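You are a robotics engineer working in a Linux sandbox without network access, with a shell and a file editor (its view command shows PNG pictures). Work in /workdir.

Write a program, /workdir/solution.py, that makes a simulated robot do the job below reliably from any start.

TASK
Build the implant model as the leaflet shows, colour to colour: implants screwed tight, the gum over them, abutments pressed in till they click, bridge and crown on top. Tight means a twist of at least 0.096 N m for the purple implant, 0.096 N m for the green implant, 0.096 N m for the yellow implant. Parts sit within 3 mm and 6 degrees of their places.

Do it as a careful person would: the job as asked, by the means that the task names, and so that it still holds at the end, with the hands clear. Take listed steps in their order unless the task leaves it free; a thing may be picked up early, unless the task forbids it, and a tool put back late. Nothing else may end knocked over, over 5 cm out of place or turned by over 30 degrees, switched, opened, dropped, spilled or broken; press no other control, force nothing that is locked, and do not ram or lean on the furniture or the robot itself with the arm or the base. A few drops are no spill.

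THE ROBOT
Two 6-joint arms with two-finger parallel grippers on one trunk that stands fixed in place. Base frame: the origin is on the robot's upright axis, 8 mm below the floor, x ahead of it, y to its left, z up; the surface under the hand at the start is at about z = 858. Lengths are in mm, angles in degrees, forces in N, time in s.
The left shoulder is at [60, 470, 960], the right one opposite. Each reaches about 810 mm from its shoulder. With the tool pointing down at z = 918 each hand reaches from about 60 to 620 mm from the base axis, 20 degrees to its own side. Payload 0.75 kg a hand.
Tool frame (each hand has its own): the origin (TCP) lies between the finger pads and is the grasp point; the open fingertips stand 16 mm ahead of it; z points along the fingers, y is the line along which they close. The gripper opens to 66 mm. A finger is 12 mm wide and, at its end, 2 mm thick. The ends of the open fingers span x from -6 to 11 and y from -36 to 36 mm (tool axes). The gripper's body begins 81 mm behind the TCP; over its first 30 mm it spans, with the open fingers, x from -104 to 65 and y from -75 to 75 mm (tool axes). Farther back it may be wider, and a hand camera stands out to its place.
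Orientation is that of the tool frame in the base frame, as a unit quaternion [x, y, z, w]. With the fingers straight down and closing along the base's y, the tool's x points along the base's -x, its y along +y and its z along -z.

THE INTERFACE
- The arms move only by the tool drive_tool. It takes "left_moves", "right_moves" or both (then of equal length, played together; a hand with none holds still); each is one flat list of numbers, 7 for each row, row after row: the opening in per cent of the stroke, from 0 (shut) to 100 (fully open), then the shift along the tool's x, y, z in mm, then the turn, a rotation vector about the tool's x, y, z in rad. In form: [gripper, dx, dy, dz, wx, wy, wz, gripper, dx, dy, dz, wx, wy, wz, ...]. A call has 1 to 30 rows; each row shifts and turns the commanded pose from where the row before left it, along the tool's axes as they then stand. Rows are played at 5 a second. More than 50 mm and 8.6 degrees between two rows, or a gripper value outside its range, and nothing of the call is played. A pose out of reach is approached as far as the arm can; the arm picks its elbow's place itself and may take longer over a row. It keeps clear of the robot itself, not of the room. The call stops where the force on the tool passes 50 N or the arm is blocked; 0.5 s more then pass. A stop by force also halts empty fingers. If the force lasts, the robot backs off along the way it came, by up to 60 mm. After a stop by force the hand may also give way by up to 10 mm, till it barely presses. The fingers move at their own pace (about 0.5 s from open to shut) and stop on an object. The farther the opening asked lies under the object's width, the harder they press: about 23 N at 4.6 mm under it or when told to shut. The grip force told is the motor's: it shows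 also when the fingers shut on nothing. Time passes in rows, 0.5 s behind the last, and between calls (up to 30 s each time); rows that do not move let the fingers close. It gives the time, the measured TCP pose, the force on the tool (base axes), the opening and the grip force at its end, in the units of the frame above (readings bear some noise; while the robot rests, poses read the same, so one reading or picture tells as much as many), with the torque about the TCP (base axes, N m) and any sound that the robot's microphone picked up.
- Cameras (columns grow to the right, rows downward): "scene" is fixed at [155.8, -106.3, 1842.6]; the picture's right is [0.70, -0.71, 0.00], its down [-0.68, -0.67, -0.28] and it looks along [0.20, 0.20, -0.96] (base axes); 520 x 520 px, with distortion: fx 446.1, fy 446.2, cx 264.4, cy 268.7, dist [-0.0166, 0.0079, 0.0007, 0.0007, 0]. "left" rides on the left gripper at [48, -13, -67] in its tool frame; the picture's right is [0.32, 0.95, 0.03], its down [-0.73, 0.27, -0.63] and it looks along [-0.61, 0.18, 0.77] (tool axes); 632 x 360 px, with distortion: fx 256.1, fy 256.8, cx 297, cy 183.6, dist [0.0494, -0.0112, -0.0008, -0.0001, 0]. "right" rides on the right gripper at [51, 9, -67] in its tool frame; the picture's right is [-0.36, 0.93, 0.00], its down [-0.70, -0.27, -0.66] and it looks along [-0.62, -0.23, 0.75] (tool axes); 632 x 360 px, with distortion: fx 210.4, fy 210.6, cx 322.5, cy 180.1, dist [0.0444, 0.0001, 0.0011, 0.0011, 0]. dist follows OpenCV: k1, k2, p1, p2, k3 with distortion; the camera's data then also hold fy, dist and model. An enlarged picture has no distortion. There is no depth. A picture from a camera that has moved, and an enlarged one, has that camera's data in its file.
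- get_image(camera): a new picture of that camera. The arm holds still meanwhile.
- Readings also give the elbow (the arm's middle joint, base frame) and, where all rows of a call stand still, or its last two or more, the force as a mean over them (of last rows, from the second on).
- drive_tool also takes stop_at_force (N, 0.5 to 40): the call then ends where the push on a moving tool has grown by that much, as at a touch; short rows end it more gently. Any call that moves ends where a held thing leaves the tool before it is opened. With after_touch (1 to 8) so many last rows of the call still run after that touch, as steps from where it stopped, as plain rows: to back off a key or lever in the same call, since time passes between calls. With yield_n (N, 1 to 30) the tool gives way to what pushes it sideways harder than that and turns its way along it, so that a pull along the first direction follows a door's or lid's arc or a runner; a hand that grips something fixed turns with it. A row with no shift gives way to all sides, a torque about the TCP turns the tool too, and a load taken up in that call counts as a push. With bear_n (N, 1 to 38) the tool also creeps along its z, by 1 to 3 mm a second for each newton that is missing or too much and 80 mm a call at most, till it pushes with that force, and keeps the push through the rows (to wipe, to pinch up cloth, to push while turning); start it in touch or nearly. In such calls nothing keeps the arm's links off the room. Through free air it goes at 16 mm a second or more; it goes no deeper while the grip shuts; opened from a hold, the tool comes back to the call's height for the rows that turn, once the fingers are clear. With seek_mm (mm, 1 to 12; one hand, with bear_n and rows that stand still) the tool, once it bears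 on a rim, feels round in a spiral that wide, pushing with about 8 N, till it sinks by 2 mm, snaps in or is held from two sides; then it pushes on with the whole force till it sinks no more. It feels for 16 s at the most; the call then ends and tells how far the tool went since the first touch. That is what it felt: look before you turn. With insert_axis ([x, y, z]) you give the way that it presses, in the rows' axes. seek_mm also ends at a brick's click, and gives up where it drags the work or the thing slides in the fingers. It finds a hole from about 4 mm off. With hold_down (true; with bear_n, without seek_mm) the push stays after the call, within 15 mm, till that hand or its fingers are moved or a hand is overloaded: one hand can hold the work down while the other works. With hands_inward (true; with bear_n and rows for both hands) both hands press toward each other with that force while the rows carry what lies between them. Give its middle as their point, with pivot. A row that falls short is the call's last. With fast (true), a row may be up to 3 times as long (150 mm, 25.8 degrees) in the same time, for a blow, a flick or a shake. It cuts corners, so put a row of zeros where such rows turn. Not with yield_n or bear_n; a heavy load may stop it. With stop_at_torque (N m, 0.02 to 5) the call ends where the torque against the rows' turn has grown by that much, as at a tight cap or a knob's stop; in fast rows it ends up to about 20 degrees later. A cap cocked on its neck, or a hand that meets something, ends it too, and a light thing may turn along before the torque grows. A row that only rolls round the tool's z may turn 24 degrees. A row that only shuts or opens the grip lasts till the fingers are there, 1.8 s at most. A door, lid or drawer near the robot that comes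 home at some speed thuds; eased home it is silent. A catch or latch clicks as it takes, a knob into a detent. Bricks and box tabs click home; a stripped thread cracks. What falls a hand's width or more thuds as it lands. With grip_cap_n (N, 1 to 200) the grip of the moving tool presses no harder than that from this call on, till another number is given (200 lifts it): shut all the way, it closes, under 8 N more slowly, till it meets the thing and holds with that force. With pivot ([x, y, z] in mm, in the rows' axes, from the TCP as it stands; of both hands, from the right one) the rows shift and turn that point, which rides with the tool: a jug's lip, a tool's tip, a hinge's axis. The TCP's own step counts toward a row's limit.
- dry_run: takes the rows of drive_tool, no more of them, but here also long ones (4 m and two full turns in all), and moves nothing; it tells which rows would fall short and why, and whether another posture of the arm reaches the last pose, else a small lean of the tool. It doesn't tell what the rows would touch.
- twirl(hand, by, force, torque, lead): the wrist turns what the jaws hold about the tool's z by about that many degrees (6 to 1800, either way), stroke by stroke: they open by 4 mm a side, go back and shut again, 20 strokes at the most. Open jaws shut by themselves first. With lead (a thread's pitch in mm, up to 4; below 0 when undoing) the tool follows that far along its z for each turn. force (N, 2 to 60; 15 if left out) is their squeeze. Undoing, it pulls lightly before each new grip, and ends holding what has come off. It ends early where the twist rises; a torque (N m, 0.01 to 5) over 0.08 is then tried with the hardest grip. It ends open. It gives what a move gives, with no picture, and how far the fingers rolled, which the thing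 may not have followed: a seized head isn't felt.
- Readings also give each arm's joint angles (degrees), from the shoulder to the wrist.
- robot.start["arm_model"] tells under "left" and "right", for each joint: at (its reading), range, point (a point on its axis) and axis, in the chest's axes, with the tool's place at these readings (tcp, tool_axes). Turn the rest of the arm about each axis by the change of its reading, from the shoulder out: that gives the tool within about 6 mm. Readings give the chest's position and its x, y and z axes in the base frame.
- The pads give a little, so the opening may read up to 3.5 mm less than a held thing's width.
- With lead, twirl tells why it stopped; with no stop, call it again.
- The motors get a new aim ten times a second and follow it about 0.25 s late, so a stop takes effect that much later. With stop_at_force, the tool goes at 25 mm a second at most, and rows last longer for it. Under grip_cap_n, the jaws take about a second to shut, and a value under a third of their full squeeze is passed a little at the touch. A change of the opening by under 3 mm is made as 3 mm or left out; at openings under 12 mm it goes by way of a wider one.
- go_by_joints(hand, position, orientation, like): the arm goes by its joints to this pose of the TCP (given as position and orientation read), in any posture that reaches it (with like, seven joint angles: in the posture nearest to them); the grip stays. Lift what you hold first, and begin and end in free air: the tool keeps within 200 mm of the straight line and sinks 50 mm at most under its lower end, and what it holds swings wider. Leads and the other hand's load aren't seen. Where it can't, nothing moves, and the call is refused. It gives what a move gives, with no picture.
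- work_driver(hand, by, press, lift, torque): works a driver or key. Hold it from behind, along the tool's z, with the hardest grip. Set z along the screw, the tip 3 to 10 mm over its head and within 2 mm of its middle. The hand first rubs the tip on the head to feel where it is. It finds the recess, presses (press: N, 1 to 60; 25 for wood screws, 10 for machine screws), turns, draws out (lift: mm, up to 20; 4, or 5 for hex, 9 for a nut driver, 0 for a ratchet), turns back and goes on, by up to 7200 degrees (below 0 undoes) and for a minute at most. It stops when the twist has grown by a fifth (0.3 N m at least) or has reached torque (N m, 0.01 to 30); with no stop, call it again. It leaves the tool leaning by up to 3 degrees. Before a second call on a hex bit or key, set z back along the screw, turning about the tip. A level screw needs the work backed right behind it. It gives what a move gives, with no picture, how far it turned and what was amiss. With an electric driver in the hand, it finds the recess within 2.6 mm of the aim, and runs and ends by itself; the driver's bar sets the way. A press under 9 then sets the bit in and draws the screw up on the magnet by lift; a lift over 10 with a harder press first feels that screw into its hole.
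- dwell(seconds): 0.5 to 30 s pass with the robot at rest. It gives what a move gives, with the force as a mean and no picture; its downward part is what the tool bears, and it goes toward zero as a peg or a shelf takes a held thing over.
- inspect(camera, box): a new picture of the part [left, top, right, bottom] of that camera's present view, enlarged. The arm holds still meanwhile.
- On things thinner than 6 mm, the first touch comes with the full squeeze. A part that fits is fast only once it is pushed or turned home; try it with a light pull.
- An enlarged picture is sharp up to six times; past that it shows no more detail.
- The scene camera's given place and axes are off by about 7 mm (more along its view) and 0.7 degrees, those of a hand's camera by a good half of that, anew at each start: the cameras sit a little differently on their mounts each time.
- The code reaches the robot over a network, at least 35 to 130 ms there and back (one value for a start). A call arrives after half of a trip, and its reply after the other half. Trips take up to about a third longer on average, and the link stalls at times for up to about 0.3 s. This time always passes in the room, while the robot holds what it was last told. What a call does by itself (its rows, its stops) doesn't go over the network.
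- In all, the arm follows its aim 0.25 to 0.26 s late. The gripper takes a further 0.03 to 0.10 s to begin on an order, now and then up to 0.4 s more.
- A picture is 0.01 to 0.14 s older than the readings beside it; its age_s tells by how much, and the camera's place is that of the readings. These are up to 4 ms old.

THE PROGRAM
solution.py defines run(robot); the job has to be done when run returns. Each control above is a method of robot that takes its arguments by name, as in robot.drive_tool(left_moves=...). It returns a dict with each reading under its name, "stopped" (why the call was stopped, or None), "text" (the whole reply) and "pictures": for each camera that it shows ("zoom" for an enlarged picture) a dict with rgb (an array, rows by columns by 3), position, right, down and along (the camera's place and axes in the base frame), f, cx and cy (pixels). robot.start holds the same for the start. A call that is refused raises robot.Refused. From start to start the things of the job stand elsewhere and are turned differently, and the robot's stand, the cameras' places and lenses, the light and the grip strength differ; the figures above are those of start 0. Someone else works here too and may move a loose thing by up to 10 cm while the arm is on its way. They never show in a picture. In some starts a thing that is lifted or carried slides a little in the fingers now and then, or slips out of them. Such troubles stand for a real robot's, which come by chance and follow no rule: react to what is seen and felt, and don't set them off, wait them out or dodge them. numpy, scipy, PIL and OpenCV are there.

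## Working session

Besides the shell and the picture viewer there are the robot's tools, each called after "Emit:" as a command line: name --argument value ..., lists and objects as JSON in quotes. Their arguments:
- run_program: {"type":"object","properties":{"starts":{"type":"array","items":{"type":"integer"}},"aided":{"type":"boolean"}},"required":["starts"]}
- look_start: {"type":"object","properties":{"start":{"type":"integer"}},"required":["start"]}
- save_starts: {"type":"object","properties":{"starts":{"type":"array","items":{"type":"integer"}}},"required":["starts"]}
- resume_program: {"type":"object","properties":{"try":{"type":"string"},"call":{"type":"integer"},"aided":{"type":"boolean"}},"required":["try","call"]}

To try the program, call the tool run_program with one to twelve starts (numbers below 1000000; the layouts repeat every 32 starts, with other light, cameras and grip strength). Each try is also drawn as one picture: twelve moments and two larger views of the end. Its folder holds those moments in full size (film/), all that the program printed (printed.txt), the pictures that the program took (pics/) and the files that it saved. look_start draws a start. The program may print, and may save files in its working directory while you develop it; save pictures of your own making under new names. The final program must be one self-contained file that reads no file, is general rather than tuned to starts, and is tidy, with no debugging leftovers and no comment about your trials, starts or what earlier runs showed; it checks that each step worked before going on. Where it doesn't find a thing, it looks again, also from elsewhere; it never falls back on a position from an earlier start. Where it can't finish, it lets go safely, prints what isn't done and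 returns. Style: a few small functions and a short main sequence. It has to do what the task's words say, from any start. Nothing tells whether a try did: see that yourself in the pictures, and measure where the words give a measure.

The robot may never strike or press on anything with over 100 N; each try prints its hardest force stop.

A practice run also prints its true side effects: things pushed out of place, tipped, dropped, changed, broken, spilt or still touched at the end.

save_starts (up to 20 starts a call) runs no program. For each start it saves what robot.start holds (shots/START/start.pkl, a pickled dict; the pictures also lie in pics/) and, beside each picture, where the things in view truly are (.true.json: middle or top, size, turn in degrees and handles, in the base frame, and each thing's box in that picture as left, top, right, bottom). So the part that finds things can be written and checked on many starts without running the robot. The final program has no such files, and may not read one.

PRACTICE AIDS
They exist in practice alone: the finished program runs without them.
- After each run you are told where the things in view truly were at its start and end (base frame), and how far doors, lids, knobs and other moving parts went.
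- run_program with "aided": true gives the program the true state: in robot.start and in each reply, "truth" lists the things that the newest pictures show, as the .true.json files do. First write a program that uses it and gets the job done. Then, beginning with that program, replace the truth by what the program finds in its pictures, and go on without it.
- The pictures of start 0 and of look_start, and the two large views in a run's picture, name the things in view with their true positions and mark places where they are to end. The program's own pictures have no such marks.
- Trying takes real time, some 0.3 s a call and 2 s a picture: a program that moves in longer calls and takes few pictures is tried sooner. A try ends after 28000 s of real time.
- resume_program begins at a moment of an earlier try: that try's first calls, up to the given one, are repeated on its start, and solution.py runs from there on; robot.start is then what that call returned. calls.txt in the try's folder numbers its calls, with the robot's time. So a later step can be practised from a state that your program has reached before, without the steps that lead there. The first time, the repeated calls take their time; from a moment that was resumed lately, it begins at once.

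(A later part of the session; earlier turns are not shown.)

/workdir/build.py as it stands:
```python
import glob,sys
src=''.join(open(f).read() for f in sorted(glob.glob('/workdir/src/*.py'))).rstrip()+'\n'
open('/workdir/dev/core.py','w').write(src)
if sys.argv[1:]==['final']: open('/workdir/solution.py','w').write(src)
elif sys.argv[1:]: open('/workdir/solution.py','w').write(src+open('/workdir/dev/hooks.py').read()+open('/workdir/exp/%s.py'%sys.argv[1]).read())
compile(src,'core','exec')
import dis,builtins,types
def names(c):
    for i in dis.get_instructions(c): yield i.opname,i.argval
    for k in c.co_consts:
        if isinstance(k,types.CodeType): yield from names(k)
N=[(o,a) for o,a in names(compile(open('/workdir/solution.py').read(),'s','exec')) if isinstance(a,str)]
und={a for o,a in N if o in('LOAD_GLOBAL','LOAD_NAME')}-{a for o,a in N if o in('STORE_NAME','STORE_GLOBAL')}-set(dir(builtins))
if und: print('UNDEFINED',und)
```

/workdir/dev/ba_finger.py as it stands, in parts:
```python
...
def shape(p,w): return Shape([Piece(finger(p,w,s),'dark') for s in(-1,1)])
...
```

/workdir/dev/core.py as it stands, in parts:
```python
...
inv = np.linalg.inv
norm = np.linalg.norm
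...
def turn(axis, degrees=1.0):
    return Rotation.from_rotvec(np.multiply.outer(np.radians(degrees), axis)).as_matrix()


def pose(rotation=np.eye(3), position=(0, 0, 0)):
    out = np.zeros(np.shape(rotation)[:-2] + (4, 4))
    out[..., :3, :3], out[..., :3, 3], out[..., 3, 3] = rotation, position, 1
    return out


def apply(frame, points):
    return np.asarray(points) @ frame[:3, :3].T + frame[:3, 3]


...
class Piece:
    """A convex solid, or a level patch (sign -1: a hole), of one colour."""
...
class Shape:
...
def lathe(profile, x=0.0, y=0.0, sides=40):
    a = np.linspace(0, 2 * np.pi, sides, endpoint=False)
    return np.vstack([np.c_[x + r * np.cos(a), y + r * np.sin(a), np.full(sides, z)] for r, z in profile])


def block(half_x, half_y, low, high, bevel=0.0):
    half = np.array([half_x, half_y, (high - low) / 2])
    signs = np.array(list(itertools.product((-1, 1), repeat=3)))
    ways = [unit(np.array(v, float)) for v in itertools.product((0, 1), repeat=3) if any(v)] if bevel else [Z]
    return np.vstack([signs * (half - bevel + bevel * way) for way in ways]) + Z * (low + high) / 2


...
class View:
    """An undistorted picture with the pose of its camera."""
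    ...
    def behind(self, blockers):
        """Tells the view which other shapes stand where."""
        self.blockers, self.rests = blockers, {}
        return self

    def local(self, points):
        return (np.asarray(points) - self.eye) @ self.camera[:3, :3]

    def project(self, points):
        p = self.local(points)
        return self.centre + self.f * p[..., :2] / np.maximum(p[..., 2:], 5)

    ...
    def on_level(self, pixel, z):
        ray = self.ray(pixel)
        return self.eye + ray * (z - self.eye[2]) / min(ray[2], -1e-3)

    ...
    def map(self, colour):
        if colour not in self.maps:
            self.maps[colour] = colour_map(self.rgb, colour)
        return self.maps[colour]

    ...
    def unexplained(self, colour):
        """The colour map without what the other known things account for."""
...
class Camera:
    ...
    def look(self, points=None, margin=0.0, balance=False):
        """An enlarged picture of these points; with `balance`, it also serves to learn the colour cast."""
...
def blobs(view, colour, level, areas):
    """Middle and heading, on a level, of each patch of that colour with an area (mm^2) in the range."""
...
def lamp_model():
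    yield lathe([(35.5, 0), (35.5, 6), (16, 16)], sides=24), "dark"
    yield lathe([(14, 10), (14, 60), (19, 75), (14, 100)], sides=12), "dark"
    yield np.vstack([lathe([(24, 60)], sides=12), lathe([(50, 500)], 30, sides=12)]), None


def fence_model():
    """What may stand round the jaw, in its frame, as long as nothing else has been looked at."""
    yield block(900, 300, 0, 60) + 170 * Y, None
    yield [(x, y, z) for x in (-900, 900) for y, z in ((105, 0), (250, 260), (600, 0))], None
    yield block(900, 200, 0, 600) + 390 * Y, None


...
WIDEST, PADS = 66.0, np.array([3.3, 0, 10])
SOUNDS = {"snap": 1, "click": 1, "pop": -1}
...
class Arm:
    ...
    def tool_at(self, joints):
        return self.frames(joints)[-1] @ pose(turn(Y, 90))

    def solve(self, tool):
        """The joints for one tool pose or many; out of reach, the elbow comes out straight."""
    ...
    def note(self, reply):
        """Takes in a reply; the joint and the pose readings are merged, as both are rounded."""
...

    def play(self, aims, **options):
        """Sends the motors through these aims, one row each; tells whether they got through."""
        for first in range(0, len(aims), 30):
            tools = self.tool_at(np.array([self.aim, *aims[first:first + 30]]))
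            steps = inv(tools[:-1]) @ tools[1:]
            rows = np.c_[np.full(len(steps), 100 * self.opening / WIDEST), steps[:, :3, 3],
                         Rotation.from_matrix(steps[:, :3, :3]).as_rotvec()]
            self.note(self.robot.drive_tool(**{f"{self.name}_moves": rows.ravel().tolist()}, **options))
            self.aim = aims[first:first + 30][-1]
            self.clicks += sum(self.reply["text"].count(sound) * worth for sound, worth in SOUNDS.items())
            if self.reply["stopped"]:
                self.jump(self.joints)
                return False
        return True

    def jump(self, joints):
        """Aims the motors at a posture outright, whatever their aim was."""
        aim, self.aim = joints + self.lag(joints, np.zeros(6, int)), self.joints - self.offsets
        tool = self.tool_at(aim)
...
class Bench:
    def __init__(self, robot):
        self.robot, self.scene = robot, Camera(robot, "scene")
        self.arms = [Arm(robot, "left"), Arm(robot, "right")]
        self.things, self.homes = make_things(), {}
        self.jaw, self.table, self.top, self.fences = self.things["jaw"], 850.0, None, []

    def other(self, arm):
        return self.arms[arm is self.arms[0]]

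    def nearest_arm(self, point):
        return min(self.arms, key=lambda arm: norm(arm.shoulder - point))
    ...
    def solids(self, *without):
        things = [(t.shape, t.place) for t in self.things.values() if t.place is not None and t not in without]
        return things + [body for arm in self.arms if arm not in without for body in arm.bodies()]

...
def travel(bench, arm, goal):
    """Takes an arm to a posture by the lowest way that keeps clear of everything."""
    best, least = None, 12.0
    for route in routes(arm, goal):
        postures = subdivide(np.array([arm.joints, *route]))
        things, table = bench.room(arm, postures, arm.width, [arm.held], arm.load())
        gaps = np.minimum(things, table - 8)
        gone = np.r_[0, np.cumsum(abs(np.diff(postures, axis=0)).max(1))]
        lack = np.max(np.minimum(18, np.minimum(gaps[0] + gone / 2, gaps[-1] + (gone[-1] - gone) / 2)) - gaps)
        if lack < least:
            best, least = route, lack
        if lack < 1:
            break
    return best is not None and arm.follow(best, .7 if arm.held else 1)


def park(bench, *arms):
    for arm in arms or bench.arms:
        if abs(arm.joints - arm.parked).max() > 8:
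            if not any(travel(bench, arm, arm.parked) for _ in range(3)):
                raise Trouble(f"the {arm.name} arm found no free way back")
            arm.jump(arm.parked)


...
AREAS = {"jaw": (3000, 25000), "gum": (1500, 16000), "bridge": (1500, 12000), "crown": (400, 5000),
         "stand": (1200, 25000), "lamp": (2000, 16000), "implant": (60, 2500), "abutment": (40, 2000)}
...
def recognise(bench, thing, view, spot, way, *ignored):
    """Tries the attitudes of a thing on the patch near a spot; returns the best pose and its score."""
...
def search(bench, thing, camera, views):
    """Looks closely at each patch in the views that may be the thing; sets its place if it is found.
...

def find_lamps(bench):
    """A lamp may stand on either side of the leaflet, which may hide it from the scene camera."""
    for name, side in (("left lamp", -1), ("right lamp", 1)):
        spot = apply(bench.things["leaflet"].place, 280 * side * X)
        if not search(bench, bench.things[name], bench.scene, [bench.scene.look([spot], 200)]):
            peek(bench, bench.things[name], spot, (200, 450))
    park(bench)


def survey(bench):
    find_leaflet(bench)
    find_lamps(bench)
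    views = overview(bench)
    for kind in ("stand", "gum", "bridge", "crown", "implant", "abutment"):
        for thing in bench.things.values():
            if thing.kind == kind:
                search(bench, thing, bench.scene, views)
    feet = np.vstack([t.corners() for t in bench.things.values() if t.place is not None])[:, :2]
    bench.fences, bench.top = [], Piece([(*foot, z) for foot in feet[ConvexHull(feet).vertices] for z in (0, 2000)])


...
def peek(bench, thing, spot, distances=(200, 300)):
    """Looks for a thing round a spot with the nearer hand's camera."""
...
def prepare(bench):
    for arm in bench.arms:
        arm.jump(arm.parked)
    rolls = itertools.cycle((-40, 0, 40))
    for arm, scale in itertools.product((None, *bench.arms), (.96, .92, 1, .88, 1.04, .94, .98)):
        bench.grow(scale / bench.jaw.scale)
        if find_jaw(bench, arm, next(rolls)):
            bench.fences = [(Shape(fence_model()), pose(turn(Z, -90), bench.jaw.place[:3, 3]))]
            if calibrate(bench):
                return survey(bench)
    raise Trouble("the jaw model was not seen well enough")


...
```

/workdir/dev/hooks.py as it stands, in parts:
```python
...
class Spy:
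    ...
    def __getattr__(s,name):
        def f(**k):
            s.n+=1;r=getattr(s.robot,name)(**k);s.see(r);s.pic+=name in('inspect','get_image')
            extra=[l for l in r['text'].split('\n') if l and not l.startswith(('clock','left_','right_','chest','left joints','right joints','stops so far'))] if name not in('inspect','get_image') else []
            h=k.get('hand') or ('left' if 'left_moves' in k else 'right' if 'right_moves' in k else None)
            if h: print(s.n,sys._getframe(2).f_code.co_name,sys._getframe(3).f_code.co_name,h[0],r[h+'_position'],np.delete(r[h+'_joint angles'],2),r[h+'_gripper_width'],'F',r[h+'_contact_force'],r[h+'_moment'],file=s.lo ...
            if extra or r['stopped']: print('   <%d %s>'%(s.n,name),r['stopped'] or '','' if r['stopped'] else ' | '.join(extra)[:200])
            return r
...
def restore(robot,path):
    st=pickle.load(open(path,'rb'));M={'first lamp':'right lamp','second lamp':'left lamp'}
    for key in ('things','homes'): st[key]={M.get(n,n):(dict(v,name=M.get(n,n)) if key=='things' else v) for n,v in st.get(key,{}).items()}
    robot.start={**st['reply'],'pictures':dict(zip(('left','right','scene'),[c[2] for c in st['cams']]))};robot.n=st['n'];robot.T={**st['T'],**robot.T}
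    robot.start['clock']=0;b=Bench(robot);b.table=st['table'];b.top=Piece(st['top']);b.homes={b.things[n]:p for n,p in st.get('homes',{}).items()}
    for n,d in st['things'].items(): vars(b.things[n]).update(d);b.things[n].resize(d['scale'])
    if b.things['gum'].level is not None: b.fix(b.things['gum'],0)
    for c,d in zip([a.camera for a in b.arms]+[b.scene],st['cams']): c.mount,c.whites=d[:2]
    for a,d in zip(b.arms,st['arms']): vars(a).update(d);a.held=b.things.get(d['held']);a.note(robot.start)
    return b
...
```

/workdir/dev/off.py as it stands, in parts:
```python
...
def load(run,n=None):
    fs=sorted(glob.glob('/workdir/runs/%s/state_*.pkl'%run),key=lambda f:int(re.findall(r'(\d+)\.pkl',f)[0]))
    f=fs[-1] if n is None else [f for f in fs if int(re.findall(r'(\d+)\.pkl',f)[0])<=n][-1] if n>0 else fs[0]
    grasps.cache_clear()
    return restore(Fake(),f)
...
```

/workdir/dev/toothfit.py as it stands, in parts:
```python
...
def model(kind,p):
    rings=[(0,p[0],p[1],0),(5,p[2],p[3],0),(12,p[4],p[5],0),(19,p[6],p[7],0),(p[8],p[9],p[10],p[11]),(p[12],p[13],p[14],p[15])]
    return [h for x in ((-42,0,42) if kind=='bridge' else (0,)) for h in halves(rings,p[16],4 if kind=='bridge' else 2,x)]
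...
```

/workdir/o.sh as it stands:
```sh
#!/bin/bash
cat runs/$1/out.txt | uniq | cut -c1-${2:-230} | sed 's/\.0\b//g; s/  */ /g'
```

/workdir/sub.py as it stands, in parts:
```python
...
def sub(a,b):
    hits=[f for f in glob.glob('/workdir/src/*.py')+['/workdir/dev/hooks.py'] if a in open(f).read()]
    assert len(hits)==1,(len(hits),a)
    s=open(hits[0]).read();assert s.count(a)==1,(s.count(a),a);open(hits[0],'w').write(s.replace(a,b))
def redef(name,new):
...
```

```bash
cd /workdir; python - <<'EOF'
import glob,re,collections
L=collections.defaultdict(list)
for f in sorted(glob.glob('runs/0[34]*_start*/out.txt')):
    t=open(f).read();s=int(re.search(r'start(\d+)',f)[1])
    m=re.findall(r'= (\w+) lamp (None|\[[^\]]*\])',t)[:2];lf=re.search(r'= leaflet (\[[^\]]*\])',t)
    if m and lf:
        P=lambda x:None if x=='None' else [round(float(v)) for v in x[1:-1].split()[:2]]
        L[s%32].append((f[5:8],s,P(lf[1]),[P(x) for _,x in m]))
for k in sorted(L):
    print(k,'; '.join('%s/%d %s %s'%r for r in L[k][-4:]).replace(', ',','))
EOF
```

```text
0 034/32 [734,82] [None,None]; 039/64 [732,86] [None,None]; 040/96 [732,85] [[795,620],[638,-155]]; 046/128 [732,84] [[798,619],[637,-155]]
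1 034/33 [607,-18] [[583,-293],None]; 040/97 [608,-19] [None,[584,-292]]; 041/97 [608,-19] [None,[584,-292]]; 046/129 [608,-19] [None,[584,-291]]
2 031/34 [674,101] [[612,-194],[702,586]]; 034/34 [675,101] [None,None]; 039/66 [675,102] [None,None]; 040/98 [676,98] [None,[616,-194]]
3 031/3 [635,178] [[553,674],[654,-108]]; 034/3 [635,178] [[553,674],[654,-108]]; 040/99 [636,176] [None,[652,-111]]; 046/131 [638,183] [[556,677],[654,-108]]
4 039/68 [659,166] [[639,-112],None]; 042/100 [659,163] [None,[640,-111]]; 046/132 [660,159] [[691,678],None]
5 030/5 [666,140] [[708,-132],None]; 034/37 [666,140] [None,None]; 040/101 [667,140] [None,[712,-132]]; 046/133 [666,140] [None,[711,-131]]
6 031/38 [703,-6] [[650,-295],None]; 034/38 [703,-6] [[650,-295],None]; 040/102 [703,-6] [None,[650,-296]]
7 031/39 [676,65] [[642,-200],[702,586]]; 039/71 [677,67] [None,None]; 042/103 [675,66] [None,[646,-200]]; 046/135 [676,65] [None,[645,-200]]
8 034/40 [746,98] [[755,-192],None]; 040/104 [746,97] [None,[756,-192]]; 041/104 [747,98] [None,[756,-192]]
9 039/73 [722,78] [None,None]; 040/73 [725,75] [None,[647,-240]]; 042/105 [718,74] [[805,534],[645,-239]]; 046/137 [719,76] [None,[646,-239]]
10 031/42 [616,222] [[599,-103],None]; 034/42 [617,222] [[599,-102],None]; 040/106 [610,226] [None,[601,-104]]
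11 030/11 [706,13] [[651,-287],None]; 039/75 [707,14] [None,None]; 042/107 [705,18] [None,[654,-287]]; 046/75 [707,14] [None,[655,-289]]
12 039/76 [701,85] [[660,-149],None]; 042/108 [700,87] [None,[661,-147]]; 046/140 [701,87] [[666,643],[661,-148]]
13 031/45 [725,70] [[644,-179],None]; 034/45 [725,70] [[645,-179],None]; 040/109 [723,71] [None,[646,-179]]
14 034/46 [684,208] [[678,-47],None]; 042/110 [690,207] [None,[681,-44]]
15 039/79 [648,52] [None,None]; 042/111 [647,51] [None,[616,-230]]
16 030/16 [617,31] [[628,580],[594,-210]]; 039/80 [616,27] [None,None]; 040/80 [616,27] [None,None]; 042/112 [616,30] [None,[594,-206]]
17 030/17 [680,-4] [[610,-298],[724,481]]; 039/81 [680,-5] [None,None]; 042/113 [680,-6] [[728,482],[612,-298]]
18 034/50 [685,16] [[689,-251],None]; 042/114 [685,15] [[612,534],[692,-251]]
19 030/19 [661,205] [[676,-124],None]; 039/83 [654,194] [[679,-121],None]; 042/115 [658,195] [[573,662],[679,-123]]; 046/147 [653,194] [None,[678,-123]]
20 030/20 [680,108] [[676,-141],None]; 039/84 [683,104] [None,None]; 040/84 [682,104] [None,None]; 046/148 [680,107] [None,[677,-141]]
21 030/21 [692,-17] [[624,-263],[779,512]]; 031/21 [692,-18] [[625,-263],[779,512]]; 034/21 [692,-18] [[624,-263],[779,512]]; 042/117 [694,-20] [None,[626,-263]]
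```

```bash
cd /workdir; cat >> dev/off.py <<'EOF'
import json
def view_of(run,b,n,cam):
    "the view that call n (an inspect) gave"
    R='/workdir/runs/'+run
    calls=[int(l.split()[0]) for l in open(R+'/calls.txt') if 'inspect' in l]
    f=sorted(glob.glob(R+'/pics/*_zoom.png'),key=lambda f:int(f.split('/')[-1].split('_')[0]))[calls.index(n)]
    d=json.load(open(f[:-3]+'json'));d['rgb']=cv2.imread(f)[:,:,::-1]
    c=b.scene if cam=='scene' else b.arms[cam=='right'].camera
    T=np.eye(4)
    if c.arm:
        l=[l for l in open(R+'/moves.txt') if int(l.split()[0])<n and l.split()[3]==cam[0]][-1]
        T=c.arm.tool_at(np.array(re.findall(r'\[([^\]]*)\]',l)[1].split(),float)*c.arm.signs+c.arm.offsets)
        c.arm.joints=c.arm.solve(T);c.arm.tool=T
    return View(d,T@c.mount,np.median(c.whites,axis=0))
EOF
cd dev; python -u - <<'EOF'
from off import *
run='046_start132'
b=load(run,0)
for t in b.things.values():
    if t.kind not in('jaw','leaflet','lamp'): t.place=None
lamp=b.things['right lamp']
v=view_of(run,b,72,'right').behind(b.solids(lamp))
print(lamp.shape.radius,lamp.shape.half,lamp.shape.middle)
print(list(blobs(v,'dark',b.table+25,AREAS['lamp'])))
count, labels, stats, centres = cv2.connectedComponentsWithStats(np.uint8(v.unexplained('dark') > .5))
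for k in range(1,count):
    m=v.on_level(centres[k],b.table+25)
    if stats[k,4]>100: print(centres[k],m,stats[k,4]*(v.local(m)[2]/v.f)**2)
cv2.imwrite('/workdir/tmp/m.png',np.hstack([v.rgb[:,:,::-1],np.dstack([v.unexplained('dark')*255]*3)]))
EOF
```

```text
256.5834415935682 [ 57.8  50.  250. ] [ 22.2   0.  250. ]
[(array([ 640.8, -113.5,  878.6]), np.float64(-156.81740736863156))]
[8.5 6.2] [1048.5  648.1  878.6] 1104.50929277268
[50.8 13.2] [1000.5  511.5  878.6] 1258.1381291758723
[79.6  6. ] [1001.   426.3  878.6] 1170.517305326431
[312.8 126.6] [ 640.8 -113.5  878.6] 4099.426304681249
[391.2 256.7] [ 400.8 -231.8  878.6] 211387.8205176853[ WARN:0@0.643] global loadsave.cpp:1063 imwrite_ Unsupported depth image for selected encoder is fallbacked to CV_8U.
```

View /workdir/tmp/m.png

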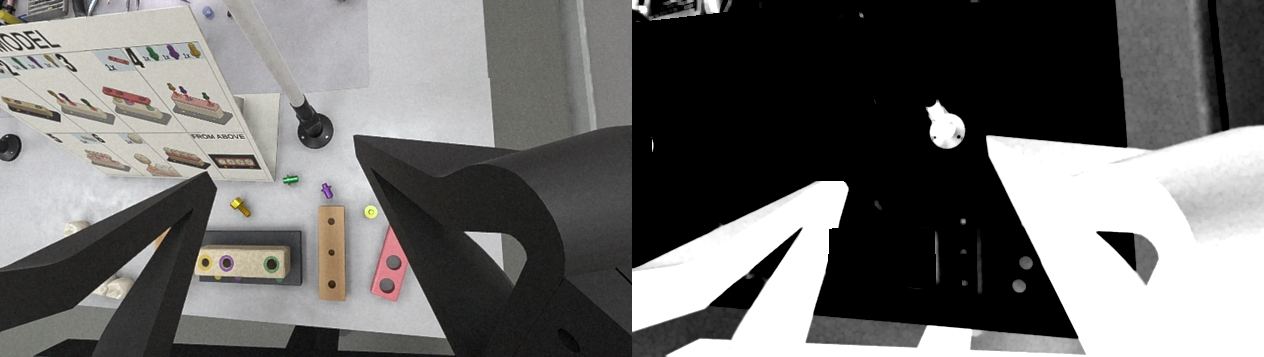

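```bash
cd /workdir; cat src/20_shapes.py | head -110; grep -h "out of reach" runs/*/out.txt | cut -c1-220; cat sub.py
```

```text
# ---------------------------------------------------------------- shapes

AMPLE = 25.0


class Piece:
    """A convex solid, or a level patch (sign -1: a hole), of one colour."""

    def __init__(self, corners, colour=None, sign=1):
        self.corners, self.colour, self.sign = np.asarray(corners, float), colour, sign
        self.solid = np.ptp(self.corners[:, 2]) > 1e-6
        self.half = np.ptp(self.corners, axis=0) / 2
        self.middle = self.corners.min(0) + self.half
        self.radius = norm(self.corners - self.middle, axis=1).max()
        if self.solid:
            self.planes = np.unique(ConvexHull(self.corners).equations.round(4), axis=0)

    def faces(self, eye):
        return self.solid or unit(eye - self.middle)[2] > .12

    def room(self, points, radii):
        """The gaps between balls and the solid; wide ones are given roughly."""
        gaps = norm(np.maximum(abs(points - self.middle) - self.half, 0), axis=1) - radii
        near = np.flatnonzero(gaps < AMPLE)
        for some in np.array_split(near, len(near) // 4000 + 1):
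            exact = (points[some] @ self.planes[:, :3].T + self.planes[:, 3]).max(axis=1)
            gaps[some] = np.where(exact > 0, np.maximum(exact - radii[some], gaps[some]), exact - radii[some])
        return gaps

    def crossed(self, eye, points, beyond):
        """Whether the sight lines from the eye, up to `beyond` mm past the points, go through the solid."""
        out = np.zeros(len(points), bool)
        length = norm(points - eye, axis=1)
        rays = (points - eye) / length[:, None]
        near = norm(self.middle - eye) ** 2 - (rays @ (self.middle - eye)) ** 2 < self.radius ** 2
        if self.solid and near.any():
            rate = rays[near] @ self.planes[:, :3].T + 1e-12
            at = -(self.planes[:, :3] @ eye + self.planes[:, 3]) / rate
            enter, leave = np.where(rate < 0, at, 0).max(1), np.where(rate > 0, at, 1e6).min(1)
            out[near] = (0 < enter) & (enter < np.minimum(leave, (length + beyond)[near]))
        return out


class Shape:
    def __init__(self, model, scale=1.0):
        self.pieces = pieces = [Piece(np.multiply(corners, scale), *rest) for corners, *rest in model]
        self.corners = np.vstack([p.corners for p in pieces])
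        self.index = np.split(np.arange(len(self.corners)), np.cumsum([len(p.corners) for p in pieces])[:-1])
        self.half = np.ptp(self.corners, axis=0) / 2
        self.middle = self.corners.min(0) + self.half
        self.radius = norm(self.corners - self.middle, axis=1).max()

    def between(self, pairs):
        a, b = self.corners[pairs[:, 0].astype(int)], self.corners[pairs[:, 1].astype(int)]
        return a + (b - a) * pairs[:, 2:3]

    def room(self, place, points, radii):
        points, gaps = apply(inv(place), points), np.full(len(points), AMPLE)
        near = (abs(points - self.middle) - self.half).max(1) - radii < AMPLE
        if near.any():
            gaps[near] = np.min([p.room(points[near], radii[near]) for p in self.pieces if p.solid], axis=0)
        return np.minimum(gaps, AMPLE)


def lathe(profile, x=0.0, y=0.0, sides=40):
    a = np.linspace(0, 2 * np.pi, sides, endpoint=False)
    return np.vstack([np.c_[x + r * np.cos(a), y + r * np.sin(a), np.full(sides, z)] for r, z in profile])


def block(half_x, half_y, low, high, bevel=0.0):
    half = np.array([half_x, half_y, (high - low) / 2])
    signs = np.array(list(itertools.product((-1, 1), repeat=3)))
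    ways = [unit(np.array(v, float)) for v in itertools.product((0, 1), repeat=3) if any(v)] if bevel else [Z]
    return np.vstack([signs * (half - bevel + bevel * way) for way in ways]) + Z * (low + high) / 2


   <529 drive_tool>  right hand out of reach, approached as far as the arm can: row 1 (row 1: the arm is stretched; short by 10.0 mm and 1.0 degrees)
   <537 drive_tool>  left hand out of reach, approached as far as the arm can: row 1 (row 1: the arm can't take that pose from this posture; short by 0.0 mm and 3.0 degrees)
   <36 drive_tool>  right hand out of reach, approached as far as the arm can: row 7 (row 7: the arm would meet the robot's body; short by 18.0 mm and 5.0 degrees)
import glob
def sub(a,b):
    hits=[f for f in glob.glob('/workdir/src/*.py')+['/workdir/dev/hooks.py'] if a in open(f).read()]
    assert len(hits)==1,(len(hits),a)
    s=open(hits[0]).read();assert s.count(a)==1,(s.count(a),a);open(hits[0],'w').write(s.replace(a,b))
def redef(name,new):
    "replace a def (top-level or method) by new text"
    import re
    hits=[(f,m) for f in glob.glob('/workdir/src/*.py') for m in re.finditer(r'^( *)def %s\('%name,open(f).read(),re.M)]
    ind=len(new)-len(new.lstrip(' '))
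    if new: hits=[h for h in hits if len(h[1][1])==ind]
    assert len(hits)==1,(len(hits),name)
    f,m=hits[0];s=open(f).read();e=re.compile(r'\n+(?= {0,%d}[^ \n])|\n+\Z'%len(m[1])).search(s,m.end())
    open(f,'w').write(s[:m.start()]+(new.rstrip('\n')+s[e.start():] if new else s[e.end():]))
```

```bash
cd /workdir; python - <<'EOF'
from sub import *
sub('''    yield np.vstack([lathe([(24, 60)], sides=12), lathe([(50, 500)], 30, sides=12)]), None
''','''

def pole_model():
    yield lathe([(24, 60), (65, 500)], sides=12), None


def trunk_model():
    yield block(80, 250, 0, 1020) - 70 * X, None
''')
sub('''        self.jaw, self.table, self.top, self.fences = self.things["jaw"], 850.0, None, []
''','''        self.jaw, self.table, self.top, self.fences = self.things["jaw"], 850.0, None, []

    def fence_off(self, model, places):
        """Sets what the arms keep clear of besides the things."""
        self.fences = [(Shape(trunk_model()), np.eye(4))] + [(Shape(model()), place) for place in places]
''')
sub('''            bench.fences = [(Shape(fence_model()), pose(turn(Z, -90), bench.jaw.place[:3, 3]))]
''','''            bench.fence_off(fence_model, [pose(turn(Z, -90), bench.jaw.place[:3, 3])])
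''')
redef('find_lamps','''def find_lamps(bench):
    """The places of the lamps; one may stand on either side of the leaflet, which may hide it from the scene camera."""
    for lamp, side in ((bench.things["left lamp"], -1), (bench.things["right lamp"], 1)):
        spot = apply(bench.things["leaflet"].place, 280 * side * X)
        seen = search(bench, lamp, bench.scene, [bench.scene.look([spot], 200)])
        if seen or any(peek(bench, lamp, spot - aside * side * Y, (200, 450)) for aside in (0, 120)):
            yield lamp.place
        park(bench)
''')
sub('''    find_lamps(bench)
    views''','''    bench.fence_off(pole_model, list(find_lamps(bench)))
    views''')
sub('''    bench.fences, bench.top = [], Piece(''','''    bench.top = Piece(''')
sub("best, least = route, lack\n","best, least = route, lack - 1\n")
redef('play','''    def play(self, aims, **options):
        """Sends the motors through these aims, one row each; tells whether they got through."""
        with contextlib.suppress(self.robot.Refused):
            if all(self.drive(aims[first:first + 30], options) for first in range(0, len(aims), 30)):
                return True
        self.jump(self.joints)
        return False

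    def drive(self, aims, options):
        tools = self.tool_at(np.array([self.aim, *aims]))
        steps = inv(tools[:-1]) @ tools[1:]
        rows = np.c_[np.full(len(steps), 100 * self.opening / WIDEST), steps[:, :3, 3],
                     Rotation.from_matrix(steps[:, :3, :3]).as_rotvec()]
        self.note(self.robot.drive_tool(**{f"{self.name}_moves": rows.ravel().tolist()}, **options))
        self.aim, text = aims[-1], self.reply["text"]
        self.clicks += sum(text.count(sound) * worth for sound, worth in SOUNDS.items())
        return not self.reply["stopped"] and "out of reach" not in text
''')
sub("    if b.things['gum'].level is not None: b.fix","    b.fence_off(pole_model,[t.place for t in b.things.values() if t.kind=='lamp' and t.place is not None])\n    if b.things['gum'].level is not None: b.fix")
EOF
sed -i 's/sys._getframe(2).f_code.co_name,sys._getframe(3).f_code.co_name,h\[0\]/*[x.name for x in traceback.extract_stack()[::-1] if x.name not in ("f","g","drive","<genexpr>","play","jump")][:2],h[0]/' dev/hooks.py
python build.py all; awk 'length>120' src/*.py; cd dev; cat > lamps.py <<'EOF'
from off import *
from multiprocessing import Pool
def one(run):
    b=load(run,0);out=[]
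    for t in b.things.values():
        if t.kind not in('jaw','leaflet','lamp'): t.place=None
    old={n:b.things[n].place for n in('left lamp','right lamp')}
    for f in sorted(glob.glob('/workdir/runs/%s/fits/*lamp.jpg'%run)):
        n=int(f.split('/')[-1][:4]);side=f.split('_')[-2];lamp=b.things[side+' lamp']
        cam='scene' if cv2.imread(f).shape[0]==cv2.imread(f).shape[1] else side
        for a in b.arms: a.joints=a.parked;a.tool=a.tool_at(a.parked)
        v=view_of(run,b,n,cam).behind(b.solids(lamp))
        bl=sorted(blobs(v,'dark',b.table+25,AREAS['lamp']),key=lambda s:norm(v.project(s[0])-v.size/2))
        if bl:
            p,s=recognise(b,lamp,v,*bl[0])
            if s>.45: out.append('%s/%s %.2f %s'%(side[0],cam[0],s,p[:2,3].round()))
    return run,[None if p is None else p[:2,3].round() for p in old.values()],out
runs=[r.split('/')[-1] for r in sorted(glob.glob('/workdir/runs/04[26]_start*'))]
with Pool(6) as P:
    for r in P.map(one,[r for r in runs if '144' not in r]): print(r[0],*r[1],'|',*r[2])
EOF
OMP_NUM_THREADS=1 python lamps.py
```

```text
042_start100 None [ 640. -111.] | r/s 0.59 [ 640. -111.]
042_start103 None [ 645. -200.] | r/s 0.73 [ 645. -200.]
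042_start105 [805. 534.] [ 645. -239.] | l/l 0.67 [806. 534.] r/s 0.70 [ 645. -239.]
042_start107 None [ 654. -287.] | r/s 0.71 [ 654. -287.]
042_start108 None [ 661. -147.] | r/s 0.62 [ 661. -147.]
042_start110 None [681. -44.] | r/s 0.64 [681. -44.]
042_start111 None [ 616. -230.] | r/s 0.75 [ 616. -230.]
042_start112 None [ 594. -206.] | l/l 0.64 [630. 584.] r/s 0.62 [ 594. -205.]
042_start113 [728. 482.] [ 612. -298.] | l/s 0.74 [728. 482.] r/s 0.73 [ 612. -298.]
042_start114 [612. 535.] [ 692. -251.] | l/l 0.65 [612. 534.] r/s 0.69 [ 692. -251.]
042_start115 [573. 662.] [ 679. -123.] | l/s 0.83 [573. 662.] r/s 0.74 [ 678. -123.]
042_start117 None [ 626. -263.] | l/l 0.67 [783. 515.] r/s 0.66 [ 626. -263.]
046_start128 [798. 619.] [ 637. -155.] | l/s 0.69 [798. 619.] r/s 0.80 [ 637. -156.]
046_start129 None [ 583. -291.] | r/s 0.71 [ 584. -291.]
046_start131 [556. 677.] [ 654. -108.] | l/s 0.64 [556. 677.] r/s 0.67 [ 654. -108.]
046_start132 [691. 678.] None | l/l 0.64 [691. 678.] r/r 0.78 [ 639. -114.]
046_start133 None [ 711. -131.] | r/s 0.62 [ 711. -131.]
046_start135 None [ 645. -200.] | r/s 0.71 [ 645. -200.]
046_start137 None [ 646. -239.] | l/l 0.88 [805. 534.] r/s 0.74 [ 646. -239.]
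046_start140 [666. 643.] [ 661. -148.] | l/s 0.76 [666. 643.] r/s 0.70 [ 661. -148.]
046_start147 None [ 679. -123.] | l/l 0.70 [575. 663.] r/s 0.69 [ 679. -123.]
046_start148 None [ 677. -141.] | r/s 0.67 [ 677. -141.]
046_start75 None [ 655. -289.] | r/s 0.62 [ 655. -289.]
```

```bash
cd /workdir; python - <<'EOF'
from sub import *
sub('''    yield lathe([(14, 10), (14, 60), (19, 75), (14, 100)], sides=12), "dark"
''','''    yield lathe([(14, 10), (14, 60), (19, 75), (14, 100)], sides=12), "dark"
    yield lathe([(24, 60), (28, 125)], sides=12), None
''')
EOF
python build.py all; cd dev; OMP_NUM_THREADS=1 python lamps.py
```

```text
042_start100 None [ 640. -111.] | r/s 0.97 [ 640. -111.]
042_start103 None [ 645. -200.] | r/s 0.99 [ 645. -200.]
042_start105 [805. 534.] [ 645. -239.] | l/l 0.91 [806. 534.] r/s 1.00 [ 645. -239.]
042_start107 None [ 654. -287.] | r/s 1.00 [ 654. -287.]
042_start108 None [ 661. -147.] | r/s 0.97 [ 661. -147.]
042_start110 None [681. -44.] | r/s 0.96 [681. -44.]
042_start111 None [ 616. -230.] | r/s 1.00 [ 616. -230.]
042_start112 None [ 594. -206.] | l/l 0.98 [630. 584.] r/s 1.00 [ 594. -206.]
042_start113 [728. 482.] [ 612. -298.] | l/s 1.00 [728. 482.] r/s 1.00 [ 612. -298.]
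042_start114 [612. 535.] [ 692. -251.] | l/l 1.00 [612. 534.] r/s 1.00 [ 692. -251.]
042_start115 [573. 662.] [ 679. -123.] | l/s 0.99 [573. 662.] r/s 1.00 [ 679. -123.]
042_start117 None [ 626. -263.] | l/l 0.89 [783. 515.] r/s 1.00 [ 626. -263.]
046_start128 [798. 619.] [ 637. -155.] | l/s 0.99 [798. 619.] r/s 1.00 [ 637. -155.]
046_start129 None [ 583. -291.] | r/s 0.99 [ 584. -291.]
046_start131 [556. 677.] [ 654. -108.] | l/s 0.86 [556. 677.] r/s 0.91 [ 654. -108.]
046_start132 [691. 678.] None | l/l 0.90 [691. 678.] r/r 1.00 [ 639. -114.]
046_start133 None [ 711. -131.] | r/s 1.00 [ 711. -131.]
046_start135 None [ 645. -200.] | r/s 1.00 [ 645. -200.]
046_start137 None [ 646. -239.] | l/l 0.94 [805. 534.] r/s 1.00 [ 646. -239.]
046_start140 [666. 643.] [ 661. -148.] | l/s 0.93 [666. 643.] r/s 0.86 [ 661. -148.]
046_start147 None [ 679. -123.] | l/l 1.00 [575. 663.] r/s 1.00 [ 679. -123.]
046_start148 None [ 677. -141.] | r/s 0.73 [ 678. -141.]
046_start75 None [ 655. -289.] | r/s 0.90 [ 655. -289.]
```

```bash
cd /workdir; python - <<'EOF'
from sub import *
sub("any(peek(bench, lamp, spot - aside * side * Y, (200, 450)) for aside in (0, 120))","any(peek(bench, lamp, spot, distances) for distances in ((200, 450), (450, 550)))")
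EOF
python build.py all; cp -r src tmp/src_047
cat s.sh
```

```text
#!/bin/bash
# short digest of a run: only the unusual lines, repeats folded
for r in "$@"; do echo "== $r"; ./o.sh $r 150 | grep -v -e SNAPSHOT -e ' V ' -e '\] grasp' -e '^ *= ' -e pressed -e 'insert -> True' -e 'tighten(' -e 'tighten -> True' -e 'plan \[' -e 'press(.*True' -e longest -e roomiest -e 'sits(.*True' -e '^ *tw ' -e 'heard: snap$' -e 'stops so far' -e 'lamp scene' -e '^scale' -e 'insert(' -e 'set_down(' -e 'check_hold(' -e 'search(.*\(left\|right\)' -e 'commanded pose is now' | sed -e 's/^\[\([0-9]*\) [0-9]*s\] mount(\(.\)[a-z]* \(.\).*/@\1\2\3/' -e 's/^\[\([0-9]*\) [0-9]*s\] mount(\(.*\))/@\1\2/' -e 's/ [0-9]*s\]/]/' -e 's/ -> False/!/' -e 's/\(yellow\|purple\|green\) \(i\|a\)[a-z]*/\1\2/' -e 's/\(visit\|descend\|take_up\|plan_aside\)(\([a-z]*\).*\(.\)$/\1(\2)\3/'| python -c "
import sys,re
last=None;out=''
for l in sys.stdin:
    l=l.strip();k=re.sub(r'[-\d.]+','',l)
    if k==last: out+='+';continue
    last=k;out+=('\n' if l[0]=='@' and len(out.split('\n')[-1])>40 else ' ')+l
print('\n'.join(x[:900] for x in out.split('\n')))"; done
```

Emit:
run_program --starts '[144,132,162,166,168,170,173,174,175,177,178,181]' --aided true

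```text
start 144: the simulator could not run this start; take another

start 132: the simulator could not run this start; take another

start 162: the simulator could not run this start; take another

start 166: the simulator could not run this start; take another

start 168: the simulator could not run this start; take another

start 170: the simulator could not run this start; take another

start 173: the simulator could not run this start; take another

start 174: the simulator could not run this start; take another

start 175: the simulator could not run this start; take another

start 177: the simulator could not run this start; take another

start 178: the simulator could not run this start; take another

start 181: the simulator could not run this start; take another
```

```bash
cd /workdir; ls -d runs/04[6-9]* | tr '\n' ' '; echo; df -h . /tmp | cat; du -sh runs tmp; free -g | head -3; python -c "import solution; print('imports', solution.run)"; ls -la runs/047* 2>/dev/null | head -20; ps aux --sort=-%cpu | head -5 | cut -c1-150
```

```text
runs/046_start128 runs/046_start129 runs/046_start131 runs/046_start132 runs/046_start133 runs/046_start135 runs/046_start137 runs/046_start140 runs/046_start144 runs/046_start147 runs/046_start148 runs/046_start75 
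Filesystem      Size  Used Avail Use% Mounted on
/dev/vda        252G   15G   67G  19% /
/dev/vda        252G   15G   67G  19% /
14G	runs
24M	tmp
               total        used        free      shared  buff/cache   available
Mem:               3           0           3           0           0           3
Swap:              0           0           0
imports <function run at 0x7f9e84ebe340>
USER       PID %CPU %MEM    VSZ   RSS TTY      STAT START   TIME COMMAND
root         1  0.5  0.3  68560 15164 ?        S<Ll 02:30   5:39 /process_api --firecracker-init --addr 0.0.0.0:2024 --max-ws-buffer-size 32768 --bloc
root     12342  0.4  0.0      0     0 ?        I    17:55   0:25 [kdamond.0]
root        15  0.0  0.0      0     0 ?        I    02:30   0:09 [rcu_preempt]
```

Emit:
run_program --starts '[144,132,176,164]' --aided true

```text
start 144: the program ran to its end; ended at 1262 s after 781 calls; force stops 0; side effects: none; picture: runs/048_start144/film.png
truly, at the start (base frame, mm): gum mask middle [459.0, -318.0, 853.0], turned -16.0 degrees; single crown middle [465.0, 366.0, 861.0], turned -122.0 degrees; dental bridge middle [347.0, 178.0, 861.0], turned -10.0 degrees; purple implant middle [415.0, 106.0, 872.0], turned 16.0 degrees; green implant middle [485.0, 227.0, 856.0], turned -97.0 degrees; yellow implant middle [392.0, 275.0, 855.0], turned 27.0 degrees; green abutment middle [441.0, -178.0, 855.0], turned 93.0 degrees; yellow abutment middle [514.0, -249.0, 855.0], turned 66.0 degrees; purple abutment middle [435.0, -140.0, 855.0], turned -95.0 degrees; abutment stand middle [369.0, -227.0, 855.0], turned -93.0 degrees; jawbone model middle [369.0, -63.0, 873.0], turned -97.0 degrees; implant stand middle [416.0, 107.0, 863.0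], turned -90.0 degrees; end lamp lower arm middle [632.0, -186.0, 1123.0], turned to 0.0 degrees (shut -30.0, open 30.0); end lamp swivel middle [600.0, -206.0, 891.0], turned to 0.0 degrees (shut -70.0, open 70.0); implant model leaflet middle [622.0, 32.0, 969.0], turned -93.0 degrees
truly, at the end (base frame, mm): gum mask middle [367.0, -62.0, 907.0], turned -96.0 degrees; single crown middle [374.0, -3.0, 932.0], turned 85.0 degrees; dental bridge middle [366.0, -82.0, 932.0], turned -96.0 degrees; purple implant middle [370.0, -43.0, 892.0], turned 154.0 degrees; green implant middle [362.0, -122.0, 892.0], turned -84.0 degrees; green abutment middle [362.0, -122.0, 919.0], turned -175.0 degrees; abutment stand middle [369.0, -227.0, 855.0], turned -93.0 degrees; jawbone model middle [368.0, -63.0, 873.0], turned -96.0 degrees; implant stand middle [416.0, 141.0, 863.0], turned -90.0 degrees
truly, parts that move: end lamp lower arm turns from -30 (shut) to 30 (open) degrees: 0 at the start, 0 to 0 on the way, 0 at the end; end lamp swivel turns from -70 (shut) to 70 (open) degrees: 0 at the start, 0 to 0 on the way, 0 at the end; syringe screw plunger turns from 0 (shut) to 360 (open) degrees: -0 at the start, -0 to -0 on the way, -0 at the end; syringe screw plunger turns from 0 (shut) to 360 (open) degrees: 0 at the start, 0 to 0 on the way, 0 at the end; teaching lamp lower arm turns from -30 (shut) to 30 (open) degrees: 0 at the start, 0 to 0 on the way, 0 at the end; syringe screw plunger turns from 0 (shut) to 360 (open) degrees: -0 at the start, -0 to -0 on the way, 0 at the end; end lamp upper arm turns from -35 (shut) to 35 (open) degrees: 0 at the start, 0 to 0 on the way, 0 at the end; teaching lamp swivel turns from -70 (shut) to 70 (open) degrees: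 -0 at the start, -0 to -0 on the way, -0 at the end
VERDICT OK False

start 132: the program ran to its end; ended at 1562 s after 972 calls; force stops 0; side effects: none; picture: runs/048_start132/film.png
truly, at the start (base frame, mm): gum mask middle [405.0, -242.0, 859.0], turned -21.0 degrees; single crown middle [471.0, 443.0, 868.0], turned -104.0 degrees; dental bridge middle [350.0, 362.0, 868.0], turned 80.0 degrees; purple implant middle [523.0, 185.0, 862.0], turned -169.0 degrees; green implant middle [499.0, 275.0, 862.0], turned 111.0 degrees; yellow implant middle [495.0, 46.0, 862.0], turned -139.0 degrees; green abutment middle [544.0, -57.0, 861.0], turned -134.0 degrees; yellow abutment middle [475.0, -202.0, 866.0], turned -1.0 degrees; purple abutment middle [518.0, -126.0, 861.0], turned -110.0 degrees; jawbone model middle [401.0, 33.0, 880.0], turned -92.0 degrees; abutment stand middle [407.0, -128.0, 861.0], turned -93.0 degrees; implant stand middle [425.0, 197.0, 869.0], turned -89.0 degrees; end lamp lower arm middle [670.0, -91.0, 1129.0], turned to 0.0 degrees (shut -30.0, open 30.0); end lamp swivel middle [638.0, -110.0, 897.0], turned to 0.0 degrees (shut -70.0, open 70.0); implant model leaflet middle [657.0, 168.0, 978.0], turned -96.0 degrees
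truly, at the end (base frame, mm): gum mask middle [397.0, 36.0, 915.0], turned -95.0 degrees; single crown middle [402.0, 97.0, 941.0], turned -94.0 degrees; dental bridge middle [395.0, 15.0, 941.0], turned 86.0 degrees; purple implant middle [398.0, 56.0, 900.0], turned 3.0 degrees; green implant middle [392.0, -26.0, 900.0], turned 16.0 degrees; yellow implant middle [401.0, 97.0, 900.0], turned 23.0 degrees; yellow abutment middle [401.0, 97.0, 927.0], turned -108.0 degrees; implant stand middle [405.0, 211.0, 869.0], turned -89.0 degrees; abutment stand middle [407.0, -128.0, 861.0], turned -93.0 degrees; jawbone model middle [397.0, 36.0, 880.0], turned -94.0 degrees
truly, parts that move: end lamp lower arm turns from -30 (shut) to 30 (open) degrees: 0 at the start, 0 to 0 on the way, 0 at the end; end lamp swivel turns from -70 (shut) to 70 (open) degrees: 0 at the start, 0 to 0 on the way, 0 at the end; syringe screw plunger turns from 0 (shut) to 360 (open) degrees: 0 at the start, 0 to 0 on the way, 0 at the end; teaching lamp lower arm turns from -30 (shut) to 30 (open) degrees: 0 at the start, 0 to 0 on the way, 0 at the end; syringe screw plunger turns from 0 (shut) to 360 (open) degrees: 0 at the start, 0 to 0 on the way, 0 at the end; syringe screw plunger turns from 0 (shut) to 360 (open) degrees: 0 at the start, 0 to 0 on the way, 0 at the end; syringe screw plunger turns from 0 (shut) to 360 (open) degrees: 0 at the start, 0 to 0 on the way, 0 at the end; syringe screw plunger turns from 0 (shut) to 360 (open) degrees: -0 at the start, -0 to -0 on the way, -0 at the end
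VERDICT OK False

start 176: the program ran to its end; ended at 2300 s after 1033 calls; force stops 0; side effects: none; picture: runs/048_start176/film.png
truly, at the start (base frame, mm): gum mask middle [459.0, -318.0, 853.0], turned -16.0 degrees; single crown middle [465.0, 366.0, 861.0], turned -122.0 degrees; dental bridge middle [347.0, 178.0, 861.0], turned -10.0 degrees; purple implant middle [415.0, 107.0, 872.0], turned 17.0 degrees; green implant middle [487.0, 231.0, 856.0], turned 165.0 degrees; yellow implant middle [391.0, 274.0, 855.0], turned -42.0 degrees; green abutment middle [449.0, -170.0, 855.0], turned 94.0 degrees; yellow abutment middle [514.0, -251.0, 855.0], turned 87.0 degrees; purple abutment middle [446.0, -148.0, 855.0], turned 150.0 degrees; implant stand middle [416.0, 107.0, 863.0], turned -90.0 degrees; jawbone model middle [369.0, -63.0, 873.0], turned -97.0 degrees; abutment stand middle [369.0, -227.0, 855.0], turned -93.0 degrees; implant model leaflet middle [622.0, 32.0, 969.0], turned -93.0 degrees; end lamp lower arm middle [632.0, -186.0, 1123.0], turned to 0.0 degrees (shut -30.0, open 30.0); end lamp swivel middle [600.0, -206.0, 891.0], turned to 0.0 degrees (shut -70.0, open 70.0)
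truly, at the end (base frame, mm): gum mask middle [359.0, -57.0, 907.0], turned -106.0 degrees; single crown middle [398.0, 241.0, 863.0], turned 38.0 degrees; dental bridge middle [354.0, -76.0, 932.0], turned -106.0 degrees; purple implant middle [365.0, -38.0, 892.0], turned -16.0 degrees; green implant middle [343.0, -115.0, 892.0], turned -118.0 degrees; yellow implant middle [376.0, 1.0, 892.0], turned 139.0 degrees; yellow abutment middle [376.0, 1.0, 919.0], turned 96.0 degrees; abutment stand middle [369.0, -227.0, 855.0], turned -93.0 degrees; jawbone model middle [360.0, -57.0, 873.0], turned -106.0 degrees; implant stand middle [416.0, 107.0, 863.0], turned -90.0 degrees
truly, parts that move: end lamp lower arm turns from -30 (shut) to 30 (open) degrees: 0 at the start, 0 to 0 on the way, 0 at the end; end lamp swivel turns from -70 (shut) to 70 (open) degrees: 0 at the start, 0 to 0 on the way, 0 at the end; syringe screw plunger turns from 0 (shut) to 360 (open) degrees: -0 at the start, -0 to -0 on the way, -0 at the end; syringe screw plunger turns from 0 (shut) to 360 (open) degrees: 0 at the start, 0 to 0 on the way, 0 at the end; syringe screw plunger turns from 0 (shut) to 360 (open) degrees: -0 at the start, -0 to -0 on the way, -0 at the end; teaching lamp lower arm turns from -30 (shut) to 30 (open) degrees: 0 at the start, 0 to 0 on the way, 0 at the end; syringe screw plunger turns from 0 (shut) to 360 (open) degrees: 0 at the start, 0 to 0 on the way, 0 at the end; end lamp upper arm turns from -35 (shut) to 35 (open) degrees: 0 at the start, 0 to 0 on the way, 0 at the end
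VERDICT 1 False

start 164: the program ran to its end; ended at 1434 s after 926 calls; force stops 0; side effects: none; picture: runs/048_start164/film.png
truly, at the start (base frame, mm): gum mask middle [405.0, -242.0, 859.0], turned -21.0 degrees; single crown middle [471.0, 443.0, 868.0], turned -104.0 degrees; dental bridge middle [350.0, 362.0, 868.0], turned 80.0 degrees; purple implant middle [525.0, 185.0, 862.0], turned -74.0 degrees; green implant middle [502.0, 269.0, 862.0], turned 34.0 degrees; yellow implant middle [497.0, 43.0, 861.0], turned -77.0 degrees; green abutment middle [544.0, -67.0, 861.0], turned -133.0 degrees; yellow abutment middle [479.0, -202.0, 866.0], turned -1.0 degrees; purple abutment middle [508.0, -132.0, 861.0], turned -111.0 degrees; abutment stand middle [407.0, -128.0, 861.0], turned -93.0 degrees; implant stand middle [425.0, 197.0, 869.0], turned -89.0 degrees; jawbone model middle [401.0, 33.0, 880.0], turned -92.0 degrees; implant model leaflet middle [657.0, 168.0, 978.0], turned -96.0 degrees; end lamp lower arm middle [670.0, -91.0, 1129.0], turned to 0.0 degrees (shut -30.0, open 30.0); end lamp swivel middle [638.0, -110.0, 897.0], turned to 0.0 degrees (shut -70.0, open 70.0)
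truly, at the end (base frame, mm): gum mask middle [397.0, 35.0, 915.0], turned -93.0 degrees; single crown middle [400.0, 97.0, 941.0], turned 87.0 degrees; dental bridge middle [397.0, 15.0, 941.0], turned -93.0 degrees; purple implant middle [399.0, 56.0, 900.0], turned 27.0 degrees; green implant middle [394.0, -27.0, 900.0], turned 15.0 degrees; yellow implant middle [401.0, 97.0, 900.0], turned 58.0 degrees; yellow abutment middle [401.0, 97.0, 927.0], turned 143.0 degrees; purple abutment middle [399.0, 56.0, 927.0], turned 169.0 degrees; implant stand middle [404.0, 210.0, 869.0], turned -89.0 degrees; abutment stand middle [407.0, -128.0, 861.0], turned -93.0 degrees; jawbone model middle [398.0, 35.0, 880.0], turned -93.0 degrees
truly, parts that move: end lamp lower arm turns from -30 (shut) to 30 (open) degrees: 0 at the start, 0 to 0 on the way, 0 at the end; end lamp swivel turns from -70 (shut) to 70 (open) degrees: 0 at the start, 0 to 0 on the way, 0 at the end; syringe screw plunger turns from 0 (shut) to 360 (open) degrees: 0 at the start, 0 to 0 on the way, 0 at the end; syringe screw plunger turns from 0 (shut) to 360 (open) degrees: 0 at the start, 0 to 0 on the way, 0 at the end; syringe screw plunger turns from 0 (shut) to 360 (open) degrees: 0 at the start, 0 to 0 on the way, 0 at the end; teaching lamp swivel turns from -70 (shut) to 70 (open) degrees: -0 at the start, -0 to -0 on the way, -0 at the end
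VERDICT OK False
```

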